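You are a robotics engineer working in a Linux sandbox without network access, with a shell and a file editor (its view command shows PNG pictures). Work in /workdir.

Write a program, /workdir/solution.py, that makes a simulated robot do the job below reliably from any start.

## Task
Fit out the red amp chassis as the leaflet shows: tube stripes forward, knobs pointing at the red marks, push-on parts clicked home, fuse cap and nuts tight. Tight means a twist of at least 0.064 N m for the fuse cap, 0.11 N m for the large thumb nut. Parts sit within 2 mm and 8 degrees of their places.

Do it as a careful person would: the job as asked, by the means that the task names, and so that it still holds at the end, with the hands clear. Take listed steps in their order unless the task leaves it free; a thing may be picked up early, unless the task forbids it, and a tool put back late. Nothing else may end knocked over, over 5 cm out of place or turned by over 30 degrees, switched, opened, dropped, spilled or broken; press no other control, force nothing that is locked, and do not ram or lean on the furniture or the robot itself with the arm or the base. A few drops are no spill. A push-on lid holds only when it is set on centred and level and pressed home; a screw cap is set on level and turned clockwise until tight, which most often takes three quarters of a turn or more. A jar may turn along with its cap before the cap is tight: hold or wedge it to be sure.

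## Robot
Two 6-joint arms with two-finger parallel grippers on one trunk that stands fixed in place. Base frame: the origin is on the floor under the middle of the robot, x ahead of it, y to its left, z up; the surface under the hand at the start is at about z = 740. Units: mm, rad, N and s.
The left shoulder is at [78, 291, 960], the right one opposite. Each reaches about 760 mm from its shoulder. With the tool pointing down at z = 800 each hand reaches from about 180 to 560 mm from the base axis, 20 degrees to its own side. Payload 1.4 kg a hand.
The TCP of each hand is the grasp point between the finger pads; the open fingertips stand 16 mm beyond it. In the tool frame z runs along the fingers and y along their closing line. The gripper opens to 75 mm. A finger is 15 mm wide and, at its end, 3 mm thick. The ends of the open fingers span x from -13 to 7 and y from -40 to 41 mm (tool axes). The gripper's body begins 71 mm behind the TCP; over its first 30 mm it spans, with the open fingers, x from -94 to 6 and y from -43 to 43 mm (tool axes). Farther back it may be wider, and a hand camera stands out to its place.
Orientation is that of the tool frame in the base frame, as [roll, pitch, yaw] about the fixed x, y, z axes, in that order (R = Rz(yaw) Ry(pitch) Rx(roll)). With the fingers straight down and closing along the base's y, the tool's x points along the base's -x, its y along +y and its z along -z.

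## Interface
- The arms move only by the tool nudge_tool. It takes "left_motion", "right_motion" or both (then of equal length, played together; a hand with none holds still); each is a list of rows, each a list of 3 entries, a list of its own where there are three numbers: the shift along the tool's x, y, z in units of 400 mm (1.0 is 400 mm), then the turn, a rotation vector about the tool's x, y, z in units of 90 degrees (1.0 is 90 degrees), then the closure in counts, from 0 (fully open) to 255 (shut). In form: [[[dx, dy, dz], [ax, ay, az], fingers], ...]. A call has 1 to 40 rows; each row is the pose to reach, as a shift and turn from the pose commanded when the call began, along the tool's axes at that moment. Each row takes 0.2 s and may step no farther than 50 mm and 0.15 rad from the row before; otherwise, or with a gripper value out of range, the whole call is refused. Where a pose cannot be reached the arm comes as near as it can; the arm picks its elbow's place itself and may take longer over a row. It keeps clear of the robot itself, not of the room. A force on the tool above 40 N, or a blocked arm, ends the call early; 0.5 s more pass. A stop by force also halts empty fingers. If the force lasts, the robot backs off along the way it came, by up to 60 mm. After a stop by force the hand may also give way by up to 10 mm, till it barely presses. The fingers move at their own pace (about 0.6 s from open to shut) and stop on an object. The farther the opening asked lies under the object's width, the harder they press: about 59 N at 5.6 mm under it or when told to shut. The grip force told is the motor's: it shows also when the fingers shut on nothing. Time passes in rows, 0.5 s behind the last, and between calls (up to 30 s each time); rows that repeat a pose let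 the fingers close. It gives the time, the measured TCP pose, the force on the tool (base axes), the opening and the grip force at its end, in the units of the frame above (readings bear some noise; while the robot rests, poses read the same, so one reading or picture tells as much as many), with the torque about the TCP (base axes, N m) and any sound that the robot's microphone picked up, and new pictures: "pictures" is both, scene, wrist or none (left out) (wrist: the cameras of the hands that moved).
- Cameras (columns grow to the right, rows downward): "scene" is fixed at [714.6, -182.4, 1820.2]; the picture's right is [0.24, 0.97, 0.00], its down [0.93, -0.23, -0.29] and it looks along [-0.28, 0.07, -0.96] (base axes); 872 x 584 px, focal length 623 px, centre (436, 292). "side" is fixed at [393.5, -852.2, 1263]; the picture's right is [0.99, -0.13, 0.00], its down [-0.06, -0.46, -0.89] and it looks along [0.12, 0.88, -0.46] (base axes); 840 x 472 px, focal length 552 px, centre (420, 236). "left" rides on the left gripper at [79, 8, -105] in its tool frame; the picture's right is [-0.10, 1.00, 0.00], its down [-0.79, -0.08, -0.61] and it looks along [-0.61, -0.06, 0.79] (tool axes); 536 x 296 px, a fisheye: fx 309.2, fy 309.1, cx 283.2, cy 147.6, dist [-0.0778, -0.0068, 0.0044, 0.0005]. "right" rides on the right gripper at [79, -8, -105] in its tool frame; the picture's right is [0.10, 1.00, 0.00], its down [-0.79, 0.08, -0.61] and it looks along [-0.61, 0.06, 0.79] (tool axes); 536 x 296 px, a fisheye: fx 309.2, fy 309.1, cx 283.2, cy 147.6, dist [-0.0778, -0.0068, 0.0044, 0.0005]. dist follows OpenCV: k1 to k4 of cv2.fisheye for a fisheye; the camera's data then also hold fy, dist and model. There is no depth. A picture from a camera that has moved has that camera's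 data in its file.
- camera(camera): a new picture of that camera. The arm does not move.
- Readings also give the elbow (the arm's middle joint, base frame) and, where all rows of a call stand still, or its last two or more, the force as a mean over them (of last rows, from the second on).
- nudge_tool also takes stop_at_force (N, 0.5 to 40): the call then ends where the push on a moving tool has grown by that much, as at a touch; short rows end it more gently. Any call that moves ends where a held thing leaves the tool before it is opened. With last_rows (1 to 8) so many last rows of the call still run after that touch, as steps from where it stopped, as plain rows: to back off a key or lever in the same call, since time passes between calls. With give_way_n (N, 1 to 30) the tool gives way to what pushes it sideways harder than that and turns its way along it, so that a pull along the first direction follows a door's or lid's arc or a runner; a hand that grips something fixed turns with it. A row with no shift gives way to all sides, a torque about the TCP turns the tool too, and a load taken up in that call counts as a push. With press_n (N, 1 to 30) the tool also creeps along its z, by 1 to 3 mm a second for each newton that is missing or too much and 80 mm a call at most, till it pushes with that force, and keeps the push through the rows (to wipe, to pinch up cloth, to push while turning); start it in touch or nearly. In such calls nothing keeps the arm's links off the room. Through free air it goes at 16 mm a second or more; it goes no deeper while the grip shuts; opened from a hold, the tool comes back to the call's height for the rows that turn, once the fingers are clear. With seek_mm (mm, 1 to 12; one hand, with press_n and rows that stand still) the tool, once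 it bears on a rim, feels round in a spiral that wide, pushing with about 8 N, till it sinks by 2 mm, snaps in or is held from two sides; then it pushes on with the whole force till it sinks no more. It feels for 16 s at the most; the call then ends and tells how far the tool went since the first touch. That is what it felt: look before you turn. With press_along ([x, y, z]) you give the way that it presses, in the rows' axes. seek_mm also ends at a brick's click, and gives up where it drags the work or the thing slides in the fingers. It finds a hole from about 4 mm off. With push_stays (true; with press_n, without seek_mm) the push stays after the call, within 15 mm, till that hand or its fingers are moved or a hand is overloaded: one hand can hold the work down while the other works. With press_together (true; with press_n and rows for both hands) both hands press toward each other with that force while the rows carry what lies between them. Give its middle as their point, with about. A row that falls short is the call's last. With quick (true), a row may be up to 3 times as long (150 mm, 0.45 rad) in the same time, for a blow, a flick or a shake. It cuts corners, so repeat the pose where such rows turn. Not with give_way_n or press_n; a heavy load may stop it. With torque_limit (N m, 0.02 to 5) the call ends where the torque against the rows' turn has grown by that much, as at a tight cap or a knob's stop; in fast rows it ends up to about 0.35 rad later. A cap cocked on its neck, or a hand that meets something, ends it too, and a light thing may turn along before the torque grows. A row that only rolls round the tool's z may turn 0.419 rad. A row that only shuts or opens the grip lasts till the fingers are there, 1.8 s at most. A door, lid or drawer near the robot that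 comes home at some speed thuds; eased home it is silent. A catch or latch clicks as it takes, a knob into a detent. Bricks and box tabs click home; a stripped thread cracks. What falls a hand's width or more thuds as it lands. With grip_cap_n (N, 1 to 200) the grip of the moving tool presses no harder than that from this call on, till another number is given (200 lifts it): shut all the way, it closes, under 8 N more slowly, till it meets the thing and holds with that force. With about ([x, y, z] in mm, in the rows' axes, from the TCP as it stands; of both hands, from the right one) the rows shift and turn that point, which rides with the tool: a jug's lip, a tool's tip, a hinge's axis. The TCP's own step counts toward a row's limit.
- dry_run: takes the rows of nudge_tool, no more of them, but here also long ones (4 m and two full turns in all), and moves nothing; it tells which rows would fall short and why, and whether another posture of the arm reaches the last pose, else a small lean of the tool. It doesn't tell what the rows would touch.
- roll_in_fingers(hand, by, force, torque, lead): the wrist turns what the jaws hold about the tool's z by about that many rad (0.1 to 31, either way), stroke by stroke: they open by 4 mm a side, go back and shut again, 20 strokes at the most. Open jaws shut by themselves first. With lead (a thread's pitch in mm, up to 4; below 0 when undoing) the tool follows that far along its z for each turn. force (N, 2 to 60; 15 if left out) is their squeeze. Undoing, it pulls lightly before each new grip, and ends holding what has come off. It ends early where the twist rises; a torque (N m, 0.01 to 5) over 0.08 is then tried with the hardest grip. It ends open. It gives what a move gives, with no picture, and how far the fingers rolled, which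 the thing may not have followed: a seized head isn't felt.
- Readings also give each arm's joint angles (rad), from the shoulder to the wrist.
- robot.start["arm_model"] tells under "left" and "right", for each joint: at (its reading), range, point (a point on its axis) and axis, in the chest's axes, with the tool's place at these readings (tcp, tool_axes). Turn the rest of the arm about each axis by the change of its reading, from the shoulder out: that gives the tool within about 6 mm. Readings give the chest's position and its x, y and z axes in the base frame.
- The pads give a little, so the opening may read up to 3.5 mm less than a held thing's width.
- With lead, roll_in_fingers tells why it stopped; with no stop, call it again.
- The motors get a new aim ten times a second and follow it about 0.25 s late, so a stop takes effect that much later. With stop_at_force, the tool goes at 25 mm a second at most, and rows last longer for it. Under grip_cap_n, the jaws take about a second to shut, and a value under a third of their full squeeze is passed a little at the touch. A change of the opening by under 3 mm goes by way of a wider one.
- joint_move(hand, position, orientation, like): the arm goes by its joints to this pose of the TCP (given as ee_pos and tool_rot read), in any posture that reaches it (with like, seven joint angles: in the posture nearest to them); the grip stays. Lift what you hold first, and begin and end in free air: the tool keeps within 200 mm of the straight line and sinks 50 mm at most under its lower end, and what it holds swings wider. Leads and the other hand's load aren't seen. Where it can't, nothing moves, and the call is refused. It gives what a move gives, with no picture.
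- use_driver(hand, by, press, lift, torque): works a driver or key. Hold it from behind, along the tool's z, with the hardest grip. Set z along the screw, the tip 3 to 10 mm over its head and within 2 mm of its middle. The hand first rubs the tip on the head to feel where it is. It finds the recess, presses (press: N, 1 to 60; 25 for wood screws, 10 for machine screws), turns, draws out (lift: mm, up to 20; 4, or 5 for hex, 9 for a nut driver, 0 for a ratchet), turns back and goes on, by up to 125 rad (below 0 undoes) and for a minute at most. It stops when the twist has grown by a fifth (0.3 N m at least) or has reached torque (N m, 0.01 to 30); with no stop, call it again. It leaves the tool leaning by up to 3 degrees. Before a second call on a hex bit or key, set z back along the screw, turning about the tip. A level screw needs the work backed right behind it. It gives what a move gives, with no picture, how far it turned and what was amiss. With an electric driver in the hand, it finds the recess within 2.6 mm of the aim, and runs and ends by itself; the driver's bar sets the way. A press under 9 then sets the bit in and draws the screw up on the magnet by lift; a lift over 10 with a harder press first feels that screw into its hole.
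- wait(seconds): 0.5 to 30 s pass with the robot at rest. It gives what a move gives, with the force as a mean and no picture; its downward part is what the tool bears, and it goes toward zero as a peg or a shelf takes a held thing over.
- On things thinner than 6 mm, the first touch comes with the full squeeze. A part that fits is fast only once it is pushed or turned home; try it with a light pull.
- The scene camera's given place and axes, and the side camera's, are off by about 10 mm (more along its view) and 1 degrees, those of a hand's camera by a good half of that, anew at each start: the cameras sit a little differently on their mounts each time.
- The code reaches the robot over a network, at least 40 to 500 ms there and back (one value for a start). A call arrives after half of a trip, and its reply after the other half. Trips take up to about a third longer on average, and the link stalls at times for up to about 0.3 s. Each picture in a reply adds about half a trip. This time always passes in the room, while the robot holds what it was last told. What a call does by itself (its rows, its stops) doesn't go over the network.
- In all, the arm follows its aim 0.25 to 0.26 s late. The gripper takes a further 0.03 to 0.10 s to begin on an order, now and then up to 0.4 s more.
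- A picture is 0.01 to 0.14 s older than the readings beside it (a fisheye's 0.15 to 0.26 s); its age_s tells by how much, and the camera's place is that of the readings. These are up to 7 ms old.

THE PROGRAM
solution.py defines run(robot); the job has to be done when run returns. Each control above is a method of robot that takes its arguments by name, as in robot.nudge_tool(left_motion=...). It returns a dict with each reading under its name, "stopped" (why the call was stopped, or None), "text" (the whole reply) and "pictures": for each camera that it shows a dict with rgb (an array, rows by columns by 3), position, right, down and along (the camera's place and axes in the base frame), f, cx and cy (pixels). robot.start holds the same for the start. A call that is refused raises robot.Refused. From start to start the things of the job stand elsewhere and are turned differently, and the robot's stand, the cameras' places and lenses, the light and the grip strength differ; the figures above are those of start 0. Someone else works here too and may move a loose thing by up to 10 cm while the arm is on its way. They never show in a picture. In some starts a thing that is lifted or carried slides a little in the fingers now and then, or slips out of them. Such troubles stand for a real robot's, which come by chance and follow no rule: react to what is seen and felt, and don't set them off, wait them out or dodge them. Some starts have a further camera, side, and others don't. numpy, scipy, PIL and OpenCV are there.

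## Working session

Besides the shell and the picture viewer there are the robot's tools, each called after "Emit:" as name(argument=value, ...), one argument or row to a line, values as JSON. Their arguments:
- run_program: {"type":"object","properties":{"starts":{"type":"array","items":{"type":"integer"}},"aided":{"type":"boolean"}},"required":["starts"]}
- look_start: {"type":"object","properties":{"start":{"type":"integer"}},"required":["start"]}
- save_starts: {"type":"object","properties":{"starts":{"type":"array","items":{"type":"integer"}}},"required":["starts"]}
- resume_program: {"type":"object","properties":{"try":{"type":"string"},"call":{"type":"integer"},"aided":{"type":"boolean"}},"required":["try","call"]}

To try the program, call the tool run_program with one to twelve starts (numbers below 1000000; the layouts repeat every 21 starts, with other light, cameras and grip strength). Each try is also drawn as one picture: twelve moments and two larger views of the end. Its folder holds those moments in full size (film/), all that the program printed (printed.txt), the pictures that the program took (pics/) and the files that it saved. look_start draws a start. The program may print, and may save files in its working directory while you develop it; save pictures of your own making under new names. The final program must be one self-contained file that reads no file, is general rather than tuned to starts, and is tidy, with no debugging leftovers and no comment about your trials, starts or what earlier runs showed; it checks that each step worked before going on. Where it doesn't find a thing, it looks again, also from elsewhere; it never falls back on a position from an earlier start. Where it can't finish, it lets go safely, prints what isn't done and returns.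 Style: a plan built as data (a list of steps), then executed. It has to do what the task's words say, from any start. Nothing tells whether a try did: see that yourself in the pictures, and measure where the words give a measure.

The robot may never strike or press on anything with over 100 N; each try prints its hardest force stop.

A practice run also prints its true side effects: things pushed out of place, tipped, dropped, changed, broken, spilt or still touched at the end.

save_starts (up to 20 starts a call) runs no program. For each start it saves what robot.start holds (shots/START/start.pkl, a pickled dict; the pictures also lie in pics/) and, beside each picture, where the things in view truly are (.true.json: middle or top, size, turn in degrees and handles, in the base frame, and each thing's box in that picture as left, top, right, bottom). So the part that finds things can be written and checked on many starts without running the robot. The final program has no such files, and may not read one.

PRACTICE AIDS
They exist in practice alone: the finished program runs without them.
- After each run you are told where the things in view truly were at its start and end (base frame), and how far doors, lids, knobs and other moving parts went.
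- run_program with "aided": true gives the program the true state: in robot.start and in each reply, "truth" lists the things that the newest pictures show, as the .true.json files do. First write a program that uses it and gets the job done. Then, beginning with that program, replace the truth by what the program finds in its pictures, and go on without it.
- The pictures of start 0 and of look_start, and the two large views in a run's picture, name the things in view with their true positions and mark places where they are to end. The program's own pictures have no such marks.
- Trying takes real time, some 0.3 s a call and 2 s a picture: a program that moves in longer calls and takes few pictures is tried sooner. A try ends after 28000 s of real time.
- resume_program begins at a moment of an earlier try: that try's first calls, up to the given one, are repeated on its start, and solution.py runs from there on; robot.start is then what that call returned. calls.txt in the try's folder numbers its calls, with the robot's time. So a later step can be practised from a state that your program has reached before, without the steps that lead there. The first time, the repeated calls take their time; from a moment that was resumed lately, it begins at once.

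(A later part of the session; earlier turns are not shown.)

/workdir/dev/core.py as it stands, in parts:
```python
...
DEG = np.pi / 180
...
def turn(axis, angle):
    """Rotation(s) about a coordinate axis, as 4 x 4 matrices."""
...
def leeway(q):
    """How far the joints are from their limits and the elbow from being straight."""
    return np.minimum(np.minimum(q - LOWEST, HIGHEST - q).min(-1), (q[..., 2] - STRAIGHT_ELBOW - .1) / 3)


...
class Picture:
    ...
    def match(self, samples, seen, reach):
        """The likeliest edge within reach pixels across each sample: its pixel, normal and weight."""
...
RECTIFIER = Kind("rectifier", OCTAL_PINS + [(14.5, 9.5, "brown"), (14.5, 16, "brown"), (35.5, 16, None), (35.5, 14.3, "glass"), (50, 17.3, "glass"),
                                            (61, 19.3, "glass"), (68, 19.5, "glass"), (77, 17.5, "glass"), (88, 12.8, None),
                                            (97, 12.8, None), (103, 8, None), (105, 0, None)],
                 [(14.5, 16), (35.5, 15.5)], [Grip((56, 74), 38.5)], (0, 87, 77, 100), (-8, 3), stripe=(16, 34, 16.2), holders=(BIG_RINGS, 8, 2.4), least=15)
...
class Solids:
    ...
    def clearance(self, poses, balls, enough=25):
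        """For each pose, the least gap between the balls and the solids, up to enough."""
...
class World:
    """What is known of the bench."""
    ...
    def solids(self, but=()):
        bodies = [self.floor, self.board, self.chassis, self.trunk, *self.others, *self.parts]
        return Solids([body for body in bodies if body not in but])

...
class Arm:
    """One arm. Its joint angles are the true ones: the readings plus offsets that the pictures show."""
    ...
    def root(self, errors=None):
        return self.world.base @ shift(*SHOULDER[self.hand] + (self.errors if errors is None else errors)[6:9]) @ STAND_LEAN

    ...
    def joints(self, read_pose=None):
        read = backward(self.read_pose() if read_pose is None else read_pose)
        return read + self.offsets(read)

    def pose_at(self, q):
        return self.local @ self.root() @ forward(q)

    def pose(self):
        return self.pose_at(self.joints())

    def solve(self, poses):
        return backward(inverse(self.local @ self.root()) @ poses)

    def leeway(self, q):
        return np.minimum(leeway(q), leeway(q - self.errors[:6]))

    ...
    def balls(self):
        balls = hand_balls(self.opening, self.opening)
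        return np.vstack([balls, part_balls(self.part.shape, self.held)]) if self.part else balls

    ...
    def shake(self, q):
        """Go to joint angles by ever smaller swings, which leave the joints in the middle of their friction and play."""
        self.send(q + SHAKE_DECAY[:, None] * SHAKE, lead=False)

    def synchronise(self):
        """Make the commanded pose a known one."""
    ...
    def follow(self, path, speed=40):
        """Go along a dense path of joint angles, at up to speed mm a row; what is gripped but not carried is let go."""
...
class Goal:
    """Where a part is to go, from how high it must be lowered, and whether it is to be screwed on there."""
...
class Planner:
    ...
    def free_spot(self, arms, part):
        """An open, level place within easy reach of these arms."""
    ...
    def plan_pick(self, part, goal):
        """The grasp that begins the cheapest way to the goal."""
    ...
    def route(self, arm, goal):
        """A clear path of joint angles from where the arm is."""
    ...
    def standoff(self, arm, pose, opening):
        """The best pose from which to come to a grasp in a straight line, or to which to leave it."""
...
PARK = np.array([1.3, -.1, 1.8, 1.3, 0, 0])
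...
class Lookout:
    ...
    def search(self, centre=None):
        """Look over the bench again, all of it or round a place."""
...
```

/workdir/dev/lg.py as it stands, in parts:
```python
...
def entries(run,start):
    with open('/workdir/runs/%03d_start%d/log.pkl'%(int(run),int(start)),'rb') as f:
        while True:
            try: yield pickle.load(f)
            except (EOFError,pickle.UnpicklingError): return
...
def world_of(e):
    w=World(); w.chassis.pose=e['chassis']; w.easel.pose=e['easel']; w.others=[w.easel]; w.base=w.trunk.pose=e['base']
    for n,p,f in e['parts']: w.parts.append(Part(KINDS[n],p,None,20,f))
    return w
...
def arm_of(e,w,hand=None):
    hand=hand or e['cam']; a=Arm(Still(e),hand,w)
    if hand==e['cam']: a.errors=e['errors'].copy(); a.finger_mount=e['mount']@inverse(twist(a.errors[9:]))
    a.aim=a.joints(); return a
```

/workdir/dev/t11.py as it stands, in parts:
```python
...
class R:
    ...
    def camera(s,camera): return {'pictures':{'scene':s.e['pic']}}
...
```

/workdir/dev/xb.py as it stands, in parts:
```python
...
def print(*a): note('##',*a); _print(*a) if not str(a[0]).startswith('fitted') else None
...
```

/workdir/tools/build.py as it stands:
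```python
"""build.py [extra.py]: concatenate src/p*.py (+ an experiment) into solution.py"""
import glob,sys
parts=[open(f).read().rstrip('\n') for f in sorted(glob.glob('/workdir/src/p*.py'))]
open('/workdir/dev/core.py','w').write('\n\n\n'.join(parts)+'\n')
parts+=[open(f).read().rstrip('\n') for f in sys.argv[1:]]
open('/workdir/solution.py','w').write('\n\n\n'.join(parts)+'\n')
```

View /workdir/v/p.png

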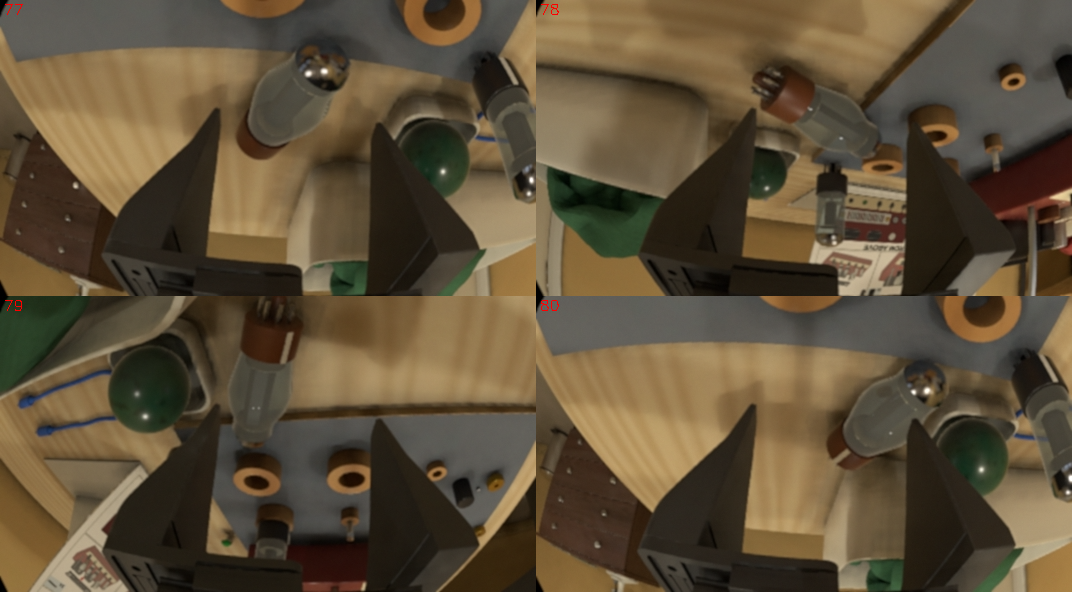

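```bash
cd /workdir/dev && cat > t12.py <<'EOF'
from lg import *
E={e['i']:e for e in entries(20,260) if e['i'] in (78,79)}
e=E[78]; w=world_of(e); a=arm_of(e,w); b=arm_of(e,w,'left'); P=Planner(w,[b,a])
p=[p for p in w.parts if p.shape is RECTIFIER][0]; p.pose=world_of(E[79]).parts[w.parts.index(p)].pose
spot=P.free_spot([a],p); m=P.plan_pick(p,Goal(spot@turn(Z,np.arctan2(*(spot-a.root())[1::-1,3]))))
print(m.cost,m.grasp[:3,3]); H=p.pose@m.grasp; S=P.standoff(a,H,m.width+m.room)
for T in (H,S): q=a.solve(T); print(T.round(2)[:3],q/DEG,a.leeway(q)/DEG)
print(a.pose()[:3,3],a.aim/DEG)
a.reading=dict(a.reading,right_opening=51); path=P.route(a,a.solve(S))
for q in path[::len(path)//12]: print(q/DEG,a.pose_at(q)[:3,3],w.solids().clearance(a.pose_at(q)[None],a.balls()))
print(w.base[:3,3])
EOF
python3 t12.py
```

```text
6.8156137667483225 [ 3.3  1.9 63.4]
[[  -0.3   -0.9   -0.1   -6.2]
 [  -0.9    0.3   -0.3 -382.3]
 [   0.3    0.    -1.   763.9]] [  0.2  75.9  39.   72.2  15.7 -70.7] 6.514257193678875
[[  -0.3   -0.9   -0.1   -0.9]
 [  -0.9    0.3   -0.3 -368.8]
 [   0.3    0.    -1.   811.8]] [  1.7  77.9  24.2  85.5  15.5 -69.1] 1.581973460461752
[ -64.8 -403.   807.2] [-16.7  33.1 106.3  15.5 -14.9 -28.4]
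[-16.7  33.1 106.3  15.5 -14.9 -28.4] [ -64.8 -403.   807.2] [25.]
[-16.7  26.8 100.5  27.7 -14.8 -28.4] [ -64.4 -403.1  868.3] [25.]
[-16.6  23.1  91.5  40.3 -14.8 -28.3] [ -64.2 -403.2  928.5] [25.]
[-16.3  22.8  80.3  52.2 -14.4 -28.9] [ -62.9 -403.1  979.2] [25.]
[-14.2  27.9  73.6  56.2 -10.8 -33.8] [ -49.2 -403.4  972.9] [25.]
[-12.   33.1  66.8  60.2  -7.2 -38.6] [ -36.3 -402.4  966. ] [25.]
[ -9.8  38.3  60.1  64.2  -3.6 -43.4] [ -24.3 -400.1  958.5] [25.]
[ -7.6  43.4  53.4  68.2   0.  -48.3] [ -13.4 -396.6  950.7] [25.]
[ -5.5  48.6  46.6  72.2   3.6 -53.1] [  -3.5 -391.8  942.4] [25.]
[ -3.3  53.8  39.9  76.2   7.2 -57.9] [   5.2 -385.9  933.9] [25.]
[ -1.1  58.9  33.1  80.2  10.8 -62.8] [  12.6 -378.9  925.1] [25.]
[  1.   64.1  26.4  84.2  14.4 -67.6] [  18.5 -370.9  916.1] [25.]
[  1.7  77.9  24.2  85.5  15.5 -69.1] [  -0.9 -368.8  811.7] [22.3]
[-563.     6.8    0. ]
```

```bash
cd /workdir && cat > dev/x17.py <<'EOF'
# replay of a joint path + wording of rows that fall short
def run(robot):
    np.set_printoptions(suppress=True, precision=1, linewidth=200)
    w=World(); a=Arm(robot,'right',w); a.synchronise(); out=open('out.txt','w')
    a.errors[:6]=np.array([.3,.9,-.7,2.9,-.3,1.6])*DEG; a.aim=a.joints()
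    def show(tag):
        R=a.reading; extra=[l for l in R['text'].split('\n') if not re.match(r'(left|right)_|time_s|chest',l)]
        print(tag,'t %.1f'%R['time_s'],'aim',a.aim/DEG,'is',a.joints()/DEG,'F',R['right_ft_force'],'T',R['right_wrist_torque'],extra,file=out,flush=True)
    def to(*qs):
        for q in qs:
            try: a.follow(np.linspace(a.aim,np.array(q)*DEG,30))
            except Trouble as t: print('trouble',t,file=out)
            show('to')
    to([-16.3,22.8,80.3,52.2,-14.4,-28.9],[1,64.1,26.4,84.2,14.4,-67.6],[1.7,77.9,24.2,85.5,15.5,-69.1]); a.shake(a.aim); show('shaken')
    p=robot.camera(camera='scene'); 
    to([1,50,40,70,14.4,-67.6]); a.shake(a.aim); show('shaken'); a.synchronise()
    to([0,20,80,95,0,0],[0,20,80,60,0,0]); a.shake(a.aim); show('shaken'); a.synchronise()
    to([0,20,80,60,0,125],[0,20,80,60,0,0]); a.shake(a.aim); show('shaken'); a.synchronise()
    to([-48,10,150,-50,-42,-20],[-44,32.4,157.5,-68.8,-39.7,-17.8],[-41.9,36,154.2,-70.2,-37.2,-15.9],[-47,45,157,-81,-41,-20]); a.shake(a.aim); show('shaken')
    to([-48,10,150,-50,-42,-20]); a.shake(a.aim); show('shaken')
EOF
python3 tools/build.py dev/x17.py
```

```text
(no output)
```

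Emit:
run_program(
  starts=[260],
  aided=true,
)

```text
start 260: the program ran to its end; ended at 55 s after 25 calls; force stops 0; side effects: none; picture: runs/021_start260/film.png
truly, at the start (base frame, mm): amp chassis middle [560.0, -5.0, 841.0], turned -90.0 degrees; ceramic fuse middle [535.0, -240.0, 765.0], turned -90.0 degrees; tube guard middle [393.0, -5.0, 766.0], turned -90.0 degrees; small preamp tube middle [621.0, 235.0, 777.0], turned -111.0 degrees; tube shield middle [560.0, 227.0, 782.0], turned -90.0 degrees; small preamp tube middle [587.0, 341.0, 777.0], turned -43.0 degrees; tube shield middle [468.0, 331.0, 782.0], turned -70.0 degrees; black power tube middle [610.0, -240.0, 794.0], turned -90.0 degrees; black power tube middle [661.0, -344.0, 792.0], turned -161.0 degrees; brown rectifier tube middle [565.0, -366.0, 766.0], turned 160.0 degrees; pointer knob middle [366.0, 215.0, 759.0], turned -47.0 degrees; pointer knob middle [509.0, 262.0, 759.0], turned 68.0 degrees; pointer knob middle [420.0, 373.0, 751.0], turned 156.0 degrees; green pilot jewel middle [686.0, -171.0, 749.0], turned 133.0 degrees; fuse cap middle [425.0, -276.0, 760.0], turned 61.0 degrees; large thumb nut middle [360.0, -169.0, 754.0], turned -159.0 degrees
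truly, at the end (base frame, mm): amp chassis middle [560.0, -5.0, 841.0], turned -90.0 degrees; ceramic fuse middle [535.0, -240.0, 765.0], turned -90.0 degrees; tube guard middle [393.0, -5.0, 766.0], turned -90.0 degrees; small preamp tube middle [621.0, 235.0, 777.0], turned -111.0 degrees; tube shield middle [560.0, 227.0, 782.0], turned -90.0 degrees; small preamp tube middle [587.0, 341.0, 777.0], turned -43.0 degrees; tube shield middle [468.0, 331.0, 782.0], turned -70.0 degrees; black power tube middle [610.0, -240.0, 794.0], turned -90.0 degrees; black power tube middle [661.0, -344.0, 792.0], turned -161.0 degrees; brown rectifier tube middle [565.0, -366.0, 766.0], turned 160.0 degrees; pointer knob middle [366.0, 215.0, 759.0], turned -47.0 degrees; pointer knob middle [509.0, 262.0, 759.0], turned 68.0 degrees; pointer knob middle [420.0, 373.0, 751.0], turned 156.0 degrees; green pilot jewel middle [686.0, -171.0, 749.0], turned 133.0 degrees; fuse cap middle [425.0, -276.0, 760.0], turned 61.0 degrees; large thumb nut middle [360.0, -169.0, 754.0], turned -159.0 degrees
```

```bash
cd /workdir && cut -c1-420 runs/021_start260/out.txt
```

```text
to t 3.5 aim [-16.3  22.8  80.3  52.2 -14.4 -28.9] is [-16.   23.   80.3  52.2 -14.  -28.7] F [-2.6, 0.7, -1.3] T [-0.01, 0.05, 0.0] ["right joints allow a turn about the tool's z of: [2.618, -1.571]"]
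to t 6.8 aim [  1.   64.1  26.4  84.2  14.4 -67.6] is [  1.   65.1  24.5  81.6  14.3 -67.6] F [-7.2, -1.3, -3.2] T [0.0, -0.38, -0.03] ["right joints allow a turn about the tool's z of: [0.0, -0.698]"]
to t 8.6 aim [  1.7  77.9  24.2  85.5  15.5 -69.1] is [  1.7  76.5  26.6  80.7  15.5 -69. ] F [-8.2, -0.5, -1.2] T [0.05, -0.36, -0.01] ["right joints allow a turn about the tool's z of: [0.0, -0.698]"]
shaken t 11.1 aim [  1.7  77.9  24.2  85.5  15.5 -69.1] is [  1.7  77.7  25.2  80.5  15.4 -69. ] F [5.7, 0.2, -2.6] T [0.03, -0.31, 0.01] ["right joints allow a turn about the tool's z of: [0.0, -0.698]"]
to t 13.6 aim [  1.   50.   40.   70.   14.4 -67.6] is [  1.2  49.6  39.8  70.   14.4 -67.2] F [5.8, -0.7, 2.9] T [-0.02, 0.0, 0.02] ["right joints allow a turn about the tool's z of: [0.349, -0.698]"]
shaken t 16.1 aim [  1.   50.   40.   70.   14.4 -67.6] is [  1.   50.3  39.9  70.   14.3 -67.5] F [2.7, 0.7, 0.5] T [-0.02, -0.01, 0.01] ["right joints allow a turn about the tool's z of: [0.349, -0.698]"]
trouble the arm is not where it was sent
to t 20.7 aim [ -0.   25.3  73.1  89.7   2.4 -12.1] is [  0.1  25.3  73.3  89.5   2.4 -11.9] F [-3.0, 0.0, -2.3] T [-0.02, -0.02, -0.03] []
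to t 22.9 aim [ 0. 20. 80. 60.  0.  0.] is [ 0.  20.2 79.8 60.3 -0.   0.1] F [1.5, 0.8, 1.2] T [-0.01, 0.06, 0.01] ["right joints allow a turn about the tool's z of: [2.094, -2.094]"]
shaken t 25.4 aim [ 0. 20. 80. 60.  0.  0.] is [-0.1 20.  80.2 60.  -0.1  0.1] F [-4.8, 0.5, -2.4] T [-0.04, -0.01, -0.02] ["right joints allow a turn about the tool's z of: [2.094, -2.094]"]
to t 31.1 aim [  0.  20.  80.  60.   0. 125.] is [  0.   19.9  79.9  60.   -0.  119. ] F [1.8, 0.0, 0.6] T [-0.06, 0.01, 0.0] ['right hand out of reach, approached as far as the arm can: row 21 (row 21: joint 6 at its end (1 is at the shoulder); short by 3.0 mm and 0.07 rad)', "right joints allow a turn about the tool's z of: [0.0, -4.189]"]
to t 36.4 aim [ 0. 20. 80. 60.  0.  0.] is [-0.2 19.9 80.  60.1 -0.1 -6. ] F [-0.6, 0.4, 0.2] T [0.04, 0.01, 0.0] ["right joints allow a turn about the tool's z of: [2.269, -1.92]"]
shaken t 38.8 aim [ 0. 20. 80. 60.  0.  0.] is [-0.4 19.9 80.  60.2 -0.3 -6.2] F [-2.9, 0.8, -2.5] T [-0.04, -0.05, 0.04] ["right joints allow a turn about the tool's z of: [2.269, -1.92]"]
to t 43.0 aim [-48.  10. 150. -50. -42. -20.] is [-48.   10.3 149.8 -50.  -42.2 -20. ] F [1.5, -1.4, -0.7] T [0.06, 0.05, -0.04] ["right joints allow a turn about the tool's z of: [2.443, -1.571]"]
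to t 45.0 aim [-44.   32.4 157.5 -68.8 -39.7 -17.8] is [-44.3  32.7 157.7 -69.1 -39.8 -17.6] F [0.3, -0.3, 1.1] T [0.01, 0.02, 0.03] ["right joints allow a turn about the tool's z of: [1.745, -0.873]"]
to t 46.1 aim [-41.9  36.  154.2 -70.2 -37.2 -15.9] is [-42.   36.3 154.3 -70.6 -37.5 -16.2] F [-2.4, -0.1, 1.4] T [-0.02, -0.02, 0.03] ["right joints allow a turn about the tool's z of: [1.745, -0.873]"]
to t 47.5 aim [-47.  45. 157. -81. -41. -20.] is [-46.3  44.  156.7 -79.4 -40.5 -19.6] F [0.7, 0.1, 1.7] T [0.05, 0.0, -0.03] ["right hand out of reach, approached as far as the arm can: row 4 (row 4: the arm would meet the robot's body; short by 5.0 mm and 0.0 rad)", "right joints allow a turn about the tool's z of: [0.349, 0.0]"]
shaken t 50.0 aim [-47.  45. 157. -81. -41. -20.] is [-46.4  43.9 156.9 -80.1 -40.4 -19.5] F [-0.2, 0.1, 2.1] T [0.02, 0.03, -0.03] ["right joints allow a turn about the tool's z of: [0.873, -0.175]"]
to t 52.2 aim [-48.  10. 150. -50. -42. -20.] is [-47.8  10.  149.3 -49.4 -42.  -19.7] F [0.1, 1.6, -2.5] T [-0.08, -0.07, 0.0] ["right joints allow a turn about the tool's z of: [2.443, -1.571]"]
shaken t 54.7 aim [-48.  10. 150. -50. -42. -20.] is [-47.6   9.8 149.1 -48.7 -41.7 -19.8] F [0.1, -0.3, -1.1] T [-0.01, 0.0, 0.0] ["right joints allow a turn about the tool's z of: [2.443, -1.571]"]
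```

```bash
cd /workdir && cat > dev/x17.py <<'EOF'
# map of the wrist's self-contact
def run(robot):
    import os
    n=int(re.search(r'start(\d+)',os.getcwd()).group(1))//21
    np.set_printoptions(suppress=True, precision=1, linewidth=200)
    w=World(); a=Arm(robot,'right',w); b=Arm(robot,'left',w); a.synchronise(); b.synchronise(); out=open('out.txt','w')
    b.follow(np.linspace(b.aim,PARK,30))
    def to(q):
        try: a.follow(np.linspace(a.aim,np.array(q)*DEG,30))
        except Trouble as t: pass
        short='out of reach' in a.reading['text']; q=a.joints()/DEG
        if short: a.synchronise()
        return q,short
    sign=1 if n<15 else -1
    for j5 in {12:(0,15,30),13:(-15,-30,-50),14:(50,75,-75),15:(0,40,-40)}[n]:
        row=[]
        for j6 in range(-110,111,20 if sign>0 else 44):
            to([0,0,75 if sign>0 else 120,sign*40,j5,j6]); q,short=to([0,0,75 if sign>0 else 120,sign*86,j5,j6]); row.append('%3.0f%s'%(q[3],'*' if short else ' '))
            to([0,0,75 if sign>0 else 120,sign*40,j5,j6])
        print('%4d'%j5,''.join(row),file=out,flush=True)
EOF
python3 tools/build.py dev/x17.py
```

```text
(no output)
```

Emit:
run_program(
  starts=[260,281,302,323],
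  aided=true,
)

```text
start 260: the program ran to its end; ended at 303 s after 111 calls; force stops 0; side effects: none; picture: runs/022_start260/film.png
truly, at the start (base frame, mm): amp chassis middle [560.0, -5.0, 841.0], turned -90.0 degrees; ceramic fuse middle [535.0, -240.0, 765.0], turned -90.0 degrees; tube guard middle [393.0, -5.0, 766.0], turned -90.0 degrees; small preamp tube middle [621.0, 235.0, 777.0], turned -111.0 degrees; tube shield middle [560.0, 227.0, 782.0], turned -90.0 degrees; small preamp tube middle [587.0, 341.0, 777.0], turned -43.0 degrees; tube shield middle [468.0, 331.0, 782.0], turned -70.0 degrees; black power tube middle [610.0, -240.0, 794.0], turned -90.0 degrees; black power tube middle [661.0, -344.0, 792.0], turned -161.0 degrees; brown rectifier tube middle [565.0, -366.0, 766.0], turned 160.0 degrees; pointer knob middle [366.0, 215.0, 759.0], turned -47.0 degrees; pointer knob middle [509.0, 262.0, 759.0], turned 68.0 degrees; pointer knob middle [420.0, 373.0, 751.0], turned 156.0 degrees; green pilot jewel middle [686.0, -171.0, 749.0], turned 133.0 degrees; fuse cap middle [425.0, -276.0, 760.0], turned 61.0 degrees; large thumb nut middle [360.0, -169.0, 754.0], turned -159.0 degrees
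truly, at the end (base frame, mm): amp chassis middle [560.0, -5.0, 841.0], turned -90.0 degrees; ceramic fuse middle [535.0, -240.0, 765.0], turned -90.0 degrees; tube guard middle [393.0, -5.0, 766.0], turned -90.0 degrees; small preamp tube middle [621.0, 235.0, 777.0], turned -111.0 degrees; tube shield middle [560.0, 227.0, 782.0], turned -90.0 degrees; small preamp tube middle [587.0, 341.0, 777.0], turned -43.0 degrees; tube shield middle [468.0, 331.0, 782.0], turned -70.0 degrees; black power tube middle [610.0, -240.0, 794.0], turned -90.0 degrees; black power tube middle [661.0, -344.0, 792.0], turned -161.0 degrees; brown rectifier tube middle [565.0, -366.0, 766.0], turned 160.0 degrees; pointer knob middle [366.0, 215.0, 759.0], turned -47.0 degrees; pointer knob middle [509.0, 262.0, 759.0], turned 68.0 degrees; pointer knob middle [420.0, 373.0, 751.0], turned 156.0 degrees; green pilot jewel middle [686.0, -171.0, 749.0], turned 133.0 degrees; fuse cap middle [425.0, -276.0, 760.0], turned 61.0 degrees; large thumb nut middle [360.0, -169.0, 754.0], turned -159.0 degrees

start 281: the program ran to its end; ended at 324 s after 111 calls; force stops 0; side effects: none; picture: runs/022_start281/film.png
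truly, at the start (base frame, mm): amp chassis middle [560.0, -5.0, 841.0], turned -90.0 degrees; ceramic fuse middle [535.0, -240.0, 765.0], turned -90.0 degrees; tube guard middle [393.0, -5.0, 766.0], turned -90.0 degrees; small preamp tube middle [621.0, 235.0, 777.0], turned -111.0 degrees; tube shield middle [560.0, 227.0, 782.0], turned -90.0 degrees; small preamp tube middle [587.0, 341.0, 777.0], turned -43.0 degrees; tube shield middle [468.0, 331.0, 782.0], turned -70.0 degrees; black power tube middle [610.0, -240.0, 794.0], turned -90.0 degrees; black power tube middle [661.0, -344.0, 792.0], turned -161.0 degrees; brown rectifier tube middle [565.0, -366.0, 766.0], turned 160.0 degrees; pointer knob middle [366.0, 215.0, 759.0], turned -47.0 degrees; pointer knob middle [509.0, 262.0, 759.0], turned 68.0 degrees; pointer knob middle [420.0, 373.0, 751.0], turned 156.0 degrees; green pilot jewel middle [686.0, -171.0, 749.0], turned 133.0 degrees; fuse cap middle [425.0, -276.0, 760.0], turned 61.0 degrees; large thumb nut middle [360.0, -169.0, 754.0], turned -159.0 degrees
truly, at the end (base frame, mm): amp chassis middle [560.0, -5.0, 841.0], turned -90.0 degrees; ceramic fuse middle [535.0, -240.0, 765.0], turned -90.0 degrees; tube guard middle [393.0, -5.0, 766.0], turned -90.0 degrees; small preamp tube middle [621.0, 235.0, 777.0], turned -111.0 degrees; tube shield middle [560.0, 227.0, 782.0], turned -90.0 degrees; small preamp tube middle [587.0, 341.0, 777.0], turned -43.0 degrees; tube shield middle [468.0, 331.0, 782.0], turned -70.0 degrees; black power tube middle [610.0, -240.0, 794.0], turned -90.0 degrees; black power tube middle [661.0, -344.0, 792.0], turned -161.0 degrees; brown rectifier tube middle [565.0, -366.0, 766.0], turned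 160.0 degrees; pointer knob middle [366.0, 215.0, 759.0], turned -47.0 degrees; pointer knob middle [509.0, 262.0, 759.0], turned 68.0 degrees; pointer knob middle [420.0, 373.0, 751.0], turned 156.0 degrees; green pilot jewel middle [686.0, -171.0, 749.0], turned 133.0 degrees; fuse cap middle [425.0, -276.0, 760.0], turned 61.0 degrees; large thumb nut middle [360.0, -169.0, 754.0], turned -159.0 degrees

start 302: the program ran to its end; ended at 294 s after 112 calls; force stops 0; side effects: none; picture: runs/022_start302/film.png
truly, at the start (base frame, mm): amp chassis middle [560.0, -5.0, 841.0], turned -90.0 degrees; tube guard middle [393.0, -5.0, 766.0], turned -90.0 degrees; small preamp tube middle [621.0, 235.0, 777.0], turned -111.0 degrees; tube shield middle [560.0, 227.0, 782.0], turned -90.0 degrees; small preamp tube middle [587.0, 341.0, 777.0], turned -43.0 degrees; tube shield middle [468.0, 331.0, 782.0], turned -70.0 degrees; black power tube middle [610.0, -240.0, 794.0], turned -90.0 degrees; black power tube middle [661.0, -344.0, 792.0], turned -161.0 degrees; brown rectifier tube middle [565.0, -366.0, 766.0], turned 160.0 degrees; pointer knob middle [366.0, 215.0, 759.0], turned -47.0 degrees; pointer knob middle [509.0, 262.0, 759.0], turned 68.0 degrees; pointer knob middle [420.0, 373.0, 751.0], turned 156.0 degrees; fuse cap middle [425.0, -276.0, 760.0], turned 61.0 degrees; large thumb nut middle [360.0, -169.0, 754.0], turned -159.0 degrees; large thumb nut middle [386.0, -281.0, 754.0], turned 66.0 degrees; tube board middle [510.0, -5.0, 752.0], turned -90.0 degrees
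truly, at the end (base frame, mm): amp chassis middle [560.0, -5.0, 841.0], turned -90.0 degrees; tube guard middle [393.0, -5.0, 766.0], turned -90.0 degrees; small preamp tube middle [621.0, 235.0, 777.0], turned -111.0 degrees; tube shield middle [560.0, 227.0, 782.0], turned -90.0 degrees; small preamp tube middle [587.0, 341.0, 777.0], turned -43.0 degrees; tube shield middle [468.0, 331.0, 782.0], turned -70.0 degrees; black power tube middle [610.0, -240.0, 794.0], turned -90.0 degrees; black power tube middle [661.0, -344.0, 792.0], turned -161.0 degrees; brown rectifier tube middle [565.0, -366.0, 766.0], turned 160.0 degrees; pointer knob middle [366.0, 215.0, 759.0], turned -47.0 degrees; pointer knob middle [509.0, 262.0, 759.0], turned 68.0 degrees; pointer knob middle [420.0, 373.0, 751.0], turned 156.0 degrees; fuse cap middle [425.0, -276.0, 760.0], turned 61.0 degrees; large thumb nut middle [360.0, -169.0, 754.0], turned -159.0 degrees; large thumb nut middle [386.0, -281.0, 754.0], turned 66.0 degrees

start 323: the program ran to its end; ended at 176 s after 57 calls; force stops 0; side effects: none; picture: runs/022_start323/film.png
truly, at the start (base frame, mm): amp chassis middle [560.0, -5.0, 841.0], turned -90.0 degrees; ceramic fuse middle [535.0, -240.0, 765.0], turned -90.0 degrees; tube guard middle [393.0, -5.0, 766.0], turned -90.0 degrees; small preamp tube middle [621.0, 235.0, 777.0], turned -111.0 degrees; tube shield middle [560.0, 227.0, 782.0], turned -90.0 degrees; small preamp tube middle [587.0, 341.0, 777.0], turned -43.0 degrees; tube shield middle [468.0, 331.0, 782.0], turned -70.0 degrees; black power tube middle [610.0, -240.0, 794.0], turned -90.0 degrees; black power tube middle [661.0, -344.0, 792.0], turned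 -161.0 degrees; brown rectifier tube middle [565.0, -367.0, 766.0], turned 160.0 degrees; pointer knob middle [366.0, 215.0, 759.0], turned -47.0 degrees; pointer knob middle [509.0, 262.0, 759.0], turned 68.0 degrees; pointer knob middle [420.0, 372.0, 751.0], turned 156.0 degrees; green pilot jewel middle [686.0, -171.0, 749.0], turned 133.0 degrees; fuse cap middle [425.0, -276.0, 760.0], turned 61.0 degrees; large thumb nut middle [360.0, -169.0, 754.0], turned -159.0 degrees
truly, at the end (base frame, mm): amp chassis middle [560.0, -5.0, 841.0], turned -90.0 degrees; ceramic fuse middle [535.0, -240.0, 765.0], turned -90.0 degrees; tube guard middle [393.0, -5.0, 766.0], turned -90.0 degrees; small preamp tube middle [621.0, 235.0, 777.0], turned -111.0 degrees; tube shield middle [560.0, 227.0, 782.0], turned -90.0 degrees; small preamp tube middle [587.0, 341.0, 777.0], turned -43.0 degrees; tube shield middle [468.0, 331.0, 782.0], turned -70.0 degrees; black power tube middle [610.0, -240.0, 794.0], turned -90.0 degrees; black power tube middle [661.0, -344.0, 792.0], turned -161.0 degrees; brown rectifier tube middle [565.0, -367.0, 766.0], turned 160.0 degrees; pointer knob middle [366.0, 215.0, 759.0], turned -47.0 degrees; pointer knob middle [509.0, 262.0, 759.0], turned 68.0 degrees; pointer knob middle [420.0, 372.0, 751.0], turned 156.0 degrees; green pilot jewel middle [686.0, -171.0, 749.0], turned 133.0 degrees; fuse cap middle [425.0, -276.0, 760.0], turned 61.0 degrees; large thumb nut middle [360.0, -169.0, 754.0], turned -159.0 degrees
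```

```bash
cd /workdir && cat runs/022_start*/out.txt
```

```text
   0  86  86  86  86  86  86  86  85  86  86  86  86 
  15  86  86  86  86  86  86  86  86  86  86  86  86 
  30  86  86  86  86  86  86  86  86  86  86  86  86 
 -15  86  86  86  86  86  86  86  86  86  86  86  86 
 -30  86  86  86  86  86  86  86  86  86  86  86  86 
 -50  86  86  86  86  86  86  86  86  86  87  86  86 
  50  85  86  86  86  86  86  86  86  86  86  86  86 
  75  86  86  85  87  86  86  86  86  86  86  87  85 
 -75  84  84  84  84  84  84  84  84  84  85  85  84 
   0 -86 -86 -86 -86 -86 -86 
  40 -86 -86 -86 -86 -86 -86 
 -40 -86 -86 -85 -86 -86 -86 
```

```bash
cd /workdir && cat > dev/x17.py <<'EOF'
# nearly straight elbow
def run(robot):
    import os
    n=int(re.search(r'start(\d+)',os.getcwd()).group(1))//21
    np.set_printoptions(suppress=True, precision=1, linewidth=200)
    w=World(); a=Arm(robot,'right',w); b=Arm(robot,'left',w); a.synchronise(); b.synchronise(); out=open('out.txt','w')
    b.follow(np.linspace(b.aim,PARK,30))
    def to(q):
        try: a.follow(np.linspace(a.aim,np.array(q)*DEG,30))
        except Trouble as t: print('T',end='',file=out)
        short='out of reach' in a.reading['text']; e=(a.joints()-a.aim)[1:4]/DEG
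        if short: a.synchronise()
        return '%5.1f%5.1f%5.1f T%5.2f%s|'%(*e,a.reading['right_wrist_torque'][1],'*' if short else ' ')
    for j2,j5,j6 in (((60,15,-68),(60,0,0)) if n==12 else ((30,15,-68),(60,15,40))):
      print(j2,j5,j6,file=out)
      for j3 in (45,35,29,24,20):
        row=[to([0,j2,j3,j4,j5,j6]) for j4 in (40,60,72,80,86)]
        print('%4d'%j3,''.join(row),file=out,flush=True)
      to([0,40,45,40,0,0]); a.synchronise()
EOF
python3 tools/build.py dev/x17.py
```

```text
(no output)
```

Emit:
run_program(
  starts=[260,281],
)

```text
start 260: the program ran to its end; ended at 111 s after 57 calls; force stops 0; side effects: none; picture: runs/023_start260/film.png
truly, at the start (base frame, mm): amp chassis middle [560.0, -5.0, 841.0], turned -90.0 degrees; ceramic fuse middle [535.0, -240.0, 765.0], turned -90.0 degrees; tube guard middle [393.0, -5.0, 766.0], turned -90.0 degrees; small preamp tube middle [621.0, 235.0, 777.0], turned -111.0 degrees; tube shield middle [560.0, 227.0, 782.0], turned -90.0 degrees; small preamp tube middle [587.0, 341.0, 777.0], turned -43.0 degrees; tube shield middle [468.0, 331.0, 782.0], turned -70.0 degrees; black power tube middle [610.0, -240.0, 794.0], turned -90.0 degrees; black power tube middle [661.0, -344.0, 792.0], turned -161.0 degrees; brown rectifier tube middle [565.0, -366.0, 766.0], turned 160.0 degrees; pointer knob middle [366.0, 215.0, 759.0], turned -47.0 degrees; pointer knob middle [509.0, 262.0, 759.0], turned 68.0 degrees; pointer knob middle [420.0, 373.0, 751.0], turned 156.0 degrees; green pilot jewel middle [686.0, -171.0, 749.0], turned 133.0 degrees; fuse cap middle [425.0, -276.0, 760.0], turned 61.0 degrees; large thumb nut middle [360.0, -169.0, 754.0], turned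 -159.0 degrees
truly, at the end (base frame, mm): amp chassis middle [560.0, -5.0, 841.0], turned -90.0 degrees; ceramic fuse middle [535.0, -240.0, 765.0], turned -90.0 degrees; tube guard middle [393.0, -5.0, 766.0], turned -90.0 degrees; small preamp tube middle [621.0, 235.0, 777.0], turned -111.0 degrees; tube shield middle [560.0, 227.0, 782.0], turned -90.0 degrees; small preamp tube middle [587.0, 341.0, 777.0], turned -43.0 degrees; tube shield middle [468.0, 331.0, 782.0], turned -70.0 degrees; black power tube middle [610.0, -240.0, 794.0], turned -90.0 degrees; black power tube middle [661.0, -344.0, 792.0], turned -161.0 degrees; brown rectifier tube middle [565.0, -366.0, 766.0], turned 160.0 degrees; pointer knob middle [366.0, 215.0, 759.0], turned -47.0 degrees; pointer knob middle [509.0, 262.0, 759.0], turned 68.0 degrees; pointer knob middle [420.0, 373.0, 751.0], turned 156.0 degrees; green pilot jewel middle [686.0, -171.0, 749.0], turned 133.0 degrees; fuse cap middle [425.0, -276.0, 760.0], turned 61.0 degrees; large thumb nut middle [360.0, -169.0, 754.0], turned -159.0 degrees

start 281: the program ran to its end; ended at 123 s after 57 calls; force stops 0; side effects: none; picture: runs/023_start281/film.png
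truly, at the start (base frame, mm): amp chassis middle [560.0, -5.0, 841.0], turned -90.0 degrees; ceramic fuse middle [535.0, -240.0, 765.0], turned -90.0 degrees; tube guard middle [393.0, -5.0, 766.0], turned -90.0 degrees; small preamp tube middle [621.0, 235.0, 777.0], turned -111.0 degrees; tube shield middle [560.0, 227.0, 782.0], turned -90.0 degrees; small preamp tube middle [587.0, 341.0, 777.0], turned -43.0 degrees; tube shield middle [468.0, 331.0, 782.0], turned -70.0 degrees; black power tube middle [610.0, -240.0, 794.0], turned -90.0 degrees; black power tube middle [661.0, -344.0, 792.0], turned -161.0 degrees; brown rectifier tube middle [565.0, -366.0, 766.0], turned 160.0 degrees; pointer knob middle [366.0, 215.0, 759.0], turned -47.0 degrees; pointer knob middle [509.0, 262.0, 759.0], turned 68.0 degrees; pointer knob middle [420.0, 373.0, 751.0], turned 156.0 degrees; green pilot jewel middle [686.0, -171.0, 749.0], turned 133.0 degrees; fuse cap middle [425.0, -276.0, 760.0], turned 61.0 degrees; large thumb nut middle [360.0, -169.0, 754.0], turned -159.0 degrees
truly, at the end (base frame, mm): amp chassis middle [560.0, -5.0, 841.0], turned -90.0 degrees; ceramic fuse middle [535.0, -240.0, 765.0], turned -90.0 degrees; tube guard middle [393.0, -5.0, 766.0], turned -90.0 degrees; small preamp tube middle [621.0, 235.0, 777.0], turned -111.0 degrees; tube shield middle [560.0, 227.0, 782.0], turned -90.0 degrees; small preamp tube middle [587.0, 341.0, 777.0], turned -43.0 degrees; tube shield middle [468.0, 331.0, 782.0], turned -70.0 degrees; black power tube middle [610.0, -240.0, 794.0], turned -90.0 degrees; black power tube middle [661.0, -344.0, 792.0], turned -161.0 degrees; brown rectifier tube middle [565.0, -366.0, 766.0], turned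 160.0 degrees; pointer knob middle [366.0, 215.0, 759.0], turned -47.0 degrees; pointer knob middle [509.0, 262.0, 759.0], turned 68.0 degrees; pointer knob middle [420.0, 373.0, 751.0], turned 156.0 degrees; green pilot jewel middle [686.0, -171.0, 749.0], turned 133.0 degrees; fuse cap middle [425.0, -276.0, 760.0], turned 61.0 degrees; large thumb nut middle [360.0, -169.0, 754.0], turned -159.0 degrees
```

```bash
cd /workdir && cat runs/023_start*/out.txt
```

```text
60 15 -68
  45   0.1 -0.3  0.3 T-0.01 |  0.2  0.7 -0.4 T-0.07 |  0.1  0.2 -0.3 T-0.01 |  0.2  0.3 -0.3 T 0.02 | -0.1 -0.1 -2.4 T-0.19 |
  35   0.9 -1.3  0.4 T 0.11 |  0.2  0.3 -0.5 T 0.04 | -0.5  1.8 -0.7 T-0.08 |  0.1  0.6 -0.4 T 0.02 |  0.2  0.1 -3.4 T-0.25 |
  29   0.3 -0.1 -0.1 T-0.02 |  0.7 -1.7  0.6 T 0.03 | -0.0  0.3 -0.2 T-0.06 |  0.0  0.4 -0.4 T-0.06 | -0.4  1.4 -5.2 T-0.48 |
  24  -1.0  1.9 -1.1 T-0.04 | -0.1  0.9 -1.0 T-0.05 |  0.5 -0.8  0.4 T-0.05 |  0.4 -0.6 -1.4 T-0.22 | -0.7  2.2 -5.4 T-0.34 |
  20   5.2 -5.9  5.4 T 0.15 | -1.5  0.3 -1.8 T 0.00 |  0.5 -1.0 -0.1 T-0.06 | -0.2  1.8 -2.5 T-0.12 | -1.1  2.1 -7.3 T-0.60 |
60 0 0
  45  -0.7  1.3 -1.2 T 0.07 |  0.4  0.3 -0.6 T 0.00 |  0.4 -0.4  0.3 T-0.05 |  0.5 -0.2 -0.4 T-0.04 |  0.4  0.4 -2.5 T-0.24 |
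  35  -0.6  1.6 -1.0 T-0.08 |  0.1  0.9 -0.5 T-0.04 | -0.1  1.3 -0.6 T 0.07 |  0.0 -0.1 -0.0 T-0.01 |  0.1  0.2 -3.6 T-0.35 |
  29   0.7 -0.4  0.3 T 0.06 |  0.9 -1.2  0.4 T 0.07 | -0.6  1.9 -1.3 T 0.09 |  0.1 -0.3 -0.0 T-0.02 |  0.8 -1.1 -4.7 T-0.41 |
T  24   8.9 -7.0  7.4 T 0.01 |  0.0  0.0  0.0 T-0.02 |  0.3 -1.2  0.1 T-0.05 |  1.2 -3.4  1.6 T 0.09 | -0.0 -0.8 -1.1 T-0.05 |
T  20   2.3 -3.8  2.6 T 0.10 |  1.2 -3.2  0.9 T-0.04 |  0.0  0.0  0.0 T-0.03 |  0.8 -0.7 -2.2 T-0.36 |  0.3  0.9 -7.7 T-0.57 |
30 15 -68
  45  -0.4  0.6 -0.2 T 0.00 |  0.1 -0.2  0.0 T 0.04 |  0.4 -0.6  0.3 T-0.02 |  0.2  0.1 -0.2 T-0.02 |  0.1  0.5 -0.4 T-0.03 |
  35   0.2  0.3  0.1 T 0.05 | -0.2  1.1 -0.9 T-0.04 |  0.0  0.5 -0.4 T-0.09 | -0.1  1.3 -1.2 T-0.08 | -0.1  1.1 -0.7 T 0.05 |
  29  -0.7  2.0 -0.9 T 0.02 | -1.2  3.2 -2.1 T 0.06 | -0.3  1.3 -1.0 T 0.03 |  0.1  0.1  0.0 T-0.10 | -0.5  1.5 -0.8 T 0.04 |
  24   0.9 -1.7  0.6 T 0.05 | -1.3  3.1 -1.7 T-0.07 | -0.8  2.5 -1.2 T-0.02 | -0.6  1.8 -0.9 T 0.05 | -1.3  3.1 -1.8 T-0.07 |
  20  -0.8  1.9 -0.7 T 0.03 | -1.8  4.1 -2.1 T-0.01 | -1.0  2.3 -1.4 T-0.08 | -1.4  2.7 -1.4 T-0.10 | -0.4  1.0 -1.5 T-0.04 |
60 15 40
  45  -0.3 -0.3  0.1 T 0.07 |  0.3 -0.6  0.4 T-0.06 |  0.5 -0.2  0.0 T-0.06 |  0.5 -0.3 -0.1 T 0.05 |  0.5 -0.3 -2.3 T-0.17 |
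  35   0.5 -0.4 -0.0 T 0.09 |  0.5 -0.4 -0.2 T-0.03 |  0.2  0.5 -0.7 T-0.04 |  0.4 -0.3 -0.1 T-0.07 |  0.5  0.1 -3.4 T-0.31 |
  29   0.1  0.8 -0.5 T-0.01 |  0.2 -0.1 -0.3 T-0.04 |  1.1 -2.1  1.1 T 0.06 |  1.2 -2.4 -1.0 T-0.24 | -0.4  1.0 -5.3 T-0.53 |
  24   0.1 -0.9 -0.2 T-0.07 |  0.4 -0.4  0.2 T 0.08 |  0.1  1.2 -0.2 T 0.07 |  0.5 -0.4 -1.6 T-0.24 |  1.0 -0.2 -6.3 T-0.47 |
  20  -0.2  1.3 -1.0 T 0.07 |  0.1  0.9 -0.1 T 0.08 | -0.1 -0.3  0.3 T-0.10 |  0.2  0.1 -2.1 T-0.17 | -0.8  1.8 -7.4 T-0.70 |
```

```bash
cd /workdir; awk '$1>=308 && $1<=395' runs/020_start260/trace.txt | grep -v "  pic\|near \|refined find" | cut -c1-190
```

```text
 308  705s inspected rectifier[-174.6 -448.5  758.8] t87 y30 -> rectifier[-175.7 -449.1  758.1] t87 y33 p1.00/1.00 | true-est [ 0.7  2.1 -0.1] t87 y31 score 76
 308  705s plan pick right cost 6.3 final False width 38 tool pitch 60 to [-175. -450.  740.] t0 grasp at [-3.4 -2.  64.1] pick pitch 27
 311  717s    settled pick 0.1deg [ 0.5 -0.7  0.4]
 312  717s     refined fit rectifier[-176.1 -450.2  758.1] t87 y33 p1.00/1.00 | true-est [ 1.1  3.2 -0.1] t87 y31
 313  719s    slid pick [1.  0.9 0.6]
 316  727s    settled pick 0.2deg [0.2 0.7 0. ]
 317  728s    shut 45 N open 37.0
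 318  729s plan carry right cost 6.3 final False width 38 tool pitch 60 to [-175. -450.  740.] t0
 320  740s    settled hover 0.5deg [ 1.  -0.9  1.5]
 321  740s    held rectifier[-176.3 -449.6  811. ] t1 y-120 p0.99/0.55 | true-est [-0.7  2.6 -1. ] t2 y-118 open 36.8
 322  742s    slid set_down [ 1.6 -0.8  1.9]
 325  749s    settled set_down 0.1deg [-0.8 -0.3  0.2]
 326  750s    slid set_down [ 1.2  0.2 -4.1]
 329  754s    slid let_go [-3.4  2.1 -1.3]
 339  775s inspected rectifier[-176.6 -450.5  792.5] t0 y-120 -> rectifier[-188.6 -411.7  758.5] t87 y18 p0.21/0.04 | true-est [-3.4  8.7 -0.5] t87 y40 score 41
 339  775s plan pick right cost 6.0 final False width 38 tool pitch 60 to [-175. -450.  740.] t0 grasp at [ 3.8  1.  64.1] pick pitch 27
 342  784s    settled pick 0.1deg [ 0.2 -0.2 -1.1]
 343  784s     refined fit rectifier[-188.1 -411.1  758.9] t87 y17 p0.22/0.04 | true-est [-3.9  8.1 -0.9] t87 y40
 344  786s    slid pick [1.  0.6 1.1]
 347  794s    settled pick 0.3deg [ 0.2  0.5 -0.1]
 348  795s    shut 45 N open 37.3
 349  796s plan carry right cost 6.0 final False width 38 tool pitch 60 to [-175. -450.  740.] t0
 352  810s    settled hover 0.3deg [ 0.6 -0.7  1. ]
 353  810s    held rectifier[-176.  -450.   811.8] t0 y75 p0.22/0.04 | true-est [-1.   2.  -4.8] t7 y-51 open 37.3
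 354  812s    slid set_down [ 0.8 -0.6  0.2]
 355  814s    settled set_down 0.4deg [-0.3  0.2  0.4]
 356  816s    slid set_down [-0.1  1.1 -7.7]
 359  819s    slid let_go [ 0.8  1.5 -0.7]
 369  856s inspected rectifier[-177.1 -452.6  792.5] t0 y75 -> rectifier[-162.3 -410.   758.4] t87 y55 p0.22/0.04 | true-est [-3.7  5.  -0.4] t87 y-114 score 42
 369  856s plan pick right cost 6.1 final False width 38 tool pitch 70 to [-175. -450.  740.] t0 grasp at [ 3.6  1.  63.4] pick pitch 17
 372  869s    settled pick 0.2deg [-0.4 -0.1 -0.9]
 373  869s     refined fit rectifier[-162.2 -409.2  759.1] t87 y54 p0.22/0.04 | true-est [-3.8  4.2 -1.1] t87 y-114
 374  871s    slid pick [1.4 1.  0.3]
 376  876s    settled pick 0.2deg [-0.2 -0.5 -0.2]
 377  878s    shut 45 N open 37.1
 378  879s plan carry right cost 6.0 final False width 38 tool pitch 70 to [-175. -450.  740.] t0
 380  888s    settled hover 0.5deg [1.  0.4 1.4]
 381  888s    held rectifier[-176.  -450.7  811.5] t0 y180 p0.22/0.04 | true-est [-1.  -0.3 -4.5] t3 y-132 open 37.1
 382  890s    slid set_down [1.1 0.4 2. ]
 385  897s    settled set_down 0.3deg [-0.9 -0.2 -0.2]
 386  899s    slid set_down [-3.9  2.3 -7.4]
 389  902s    slid let_go [-2.4  1.6 -2.2]
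 391  908s    !! go_to_best/go/follow ['heard: thud'] 
 395  919s inspected rectifier[-168.8 -453.2  792.5] t0 y180 -> None
```

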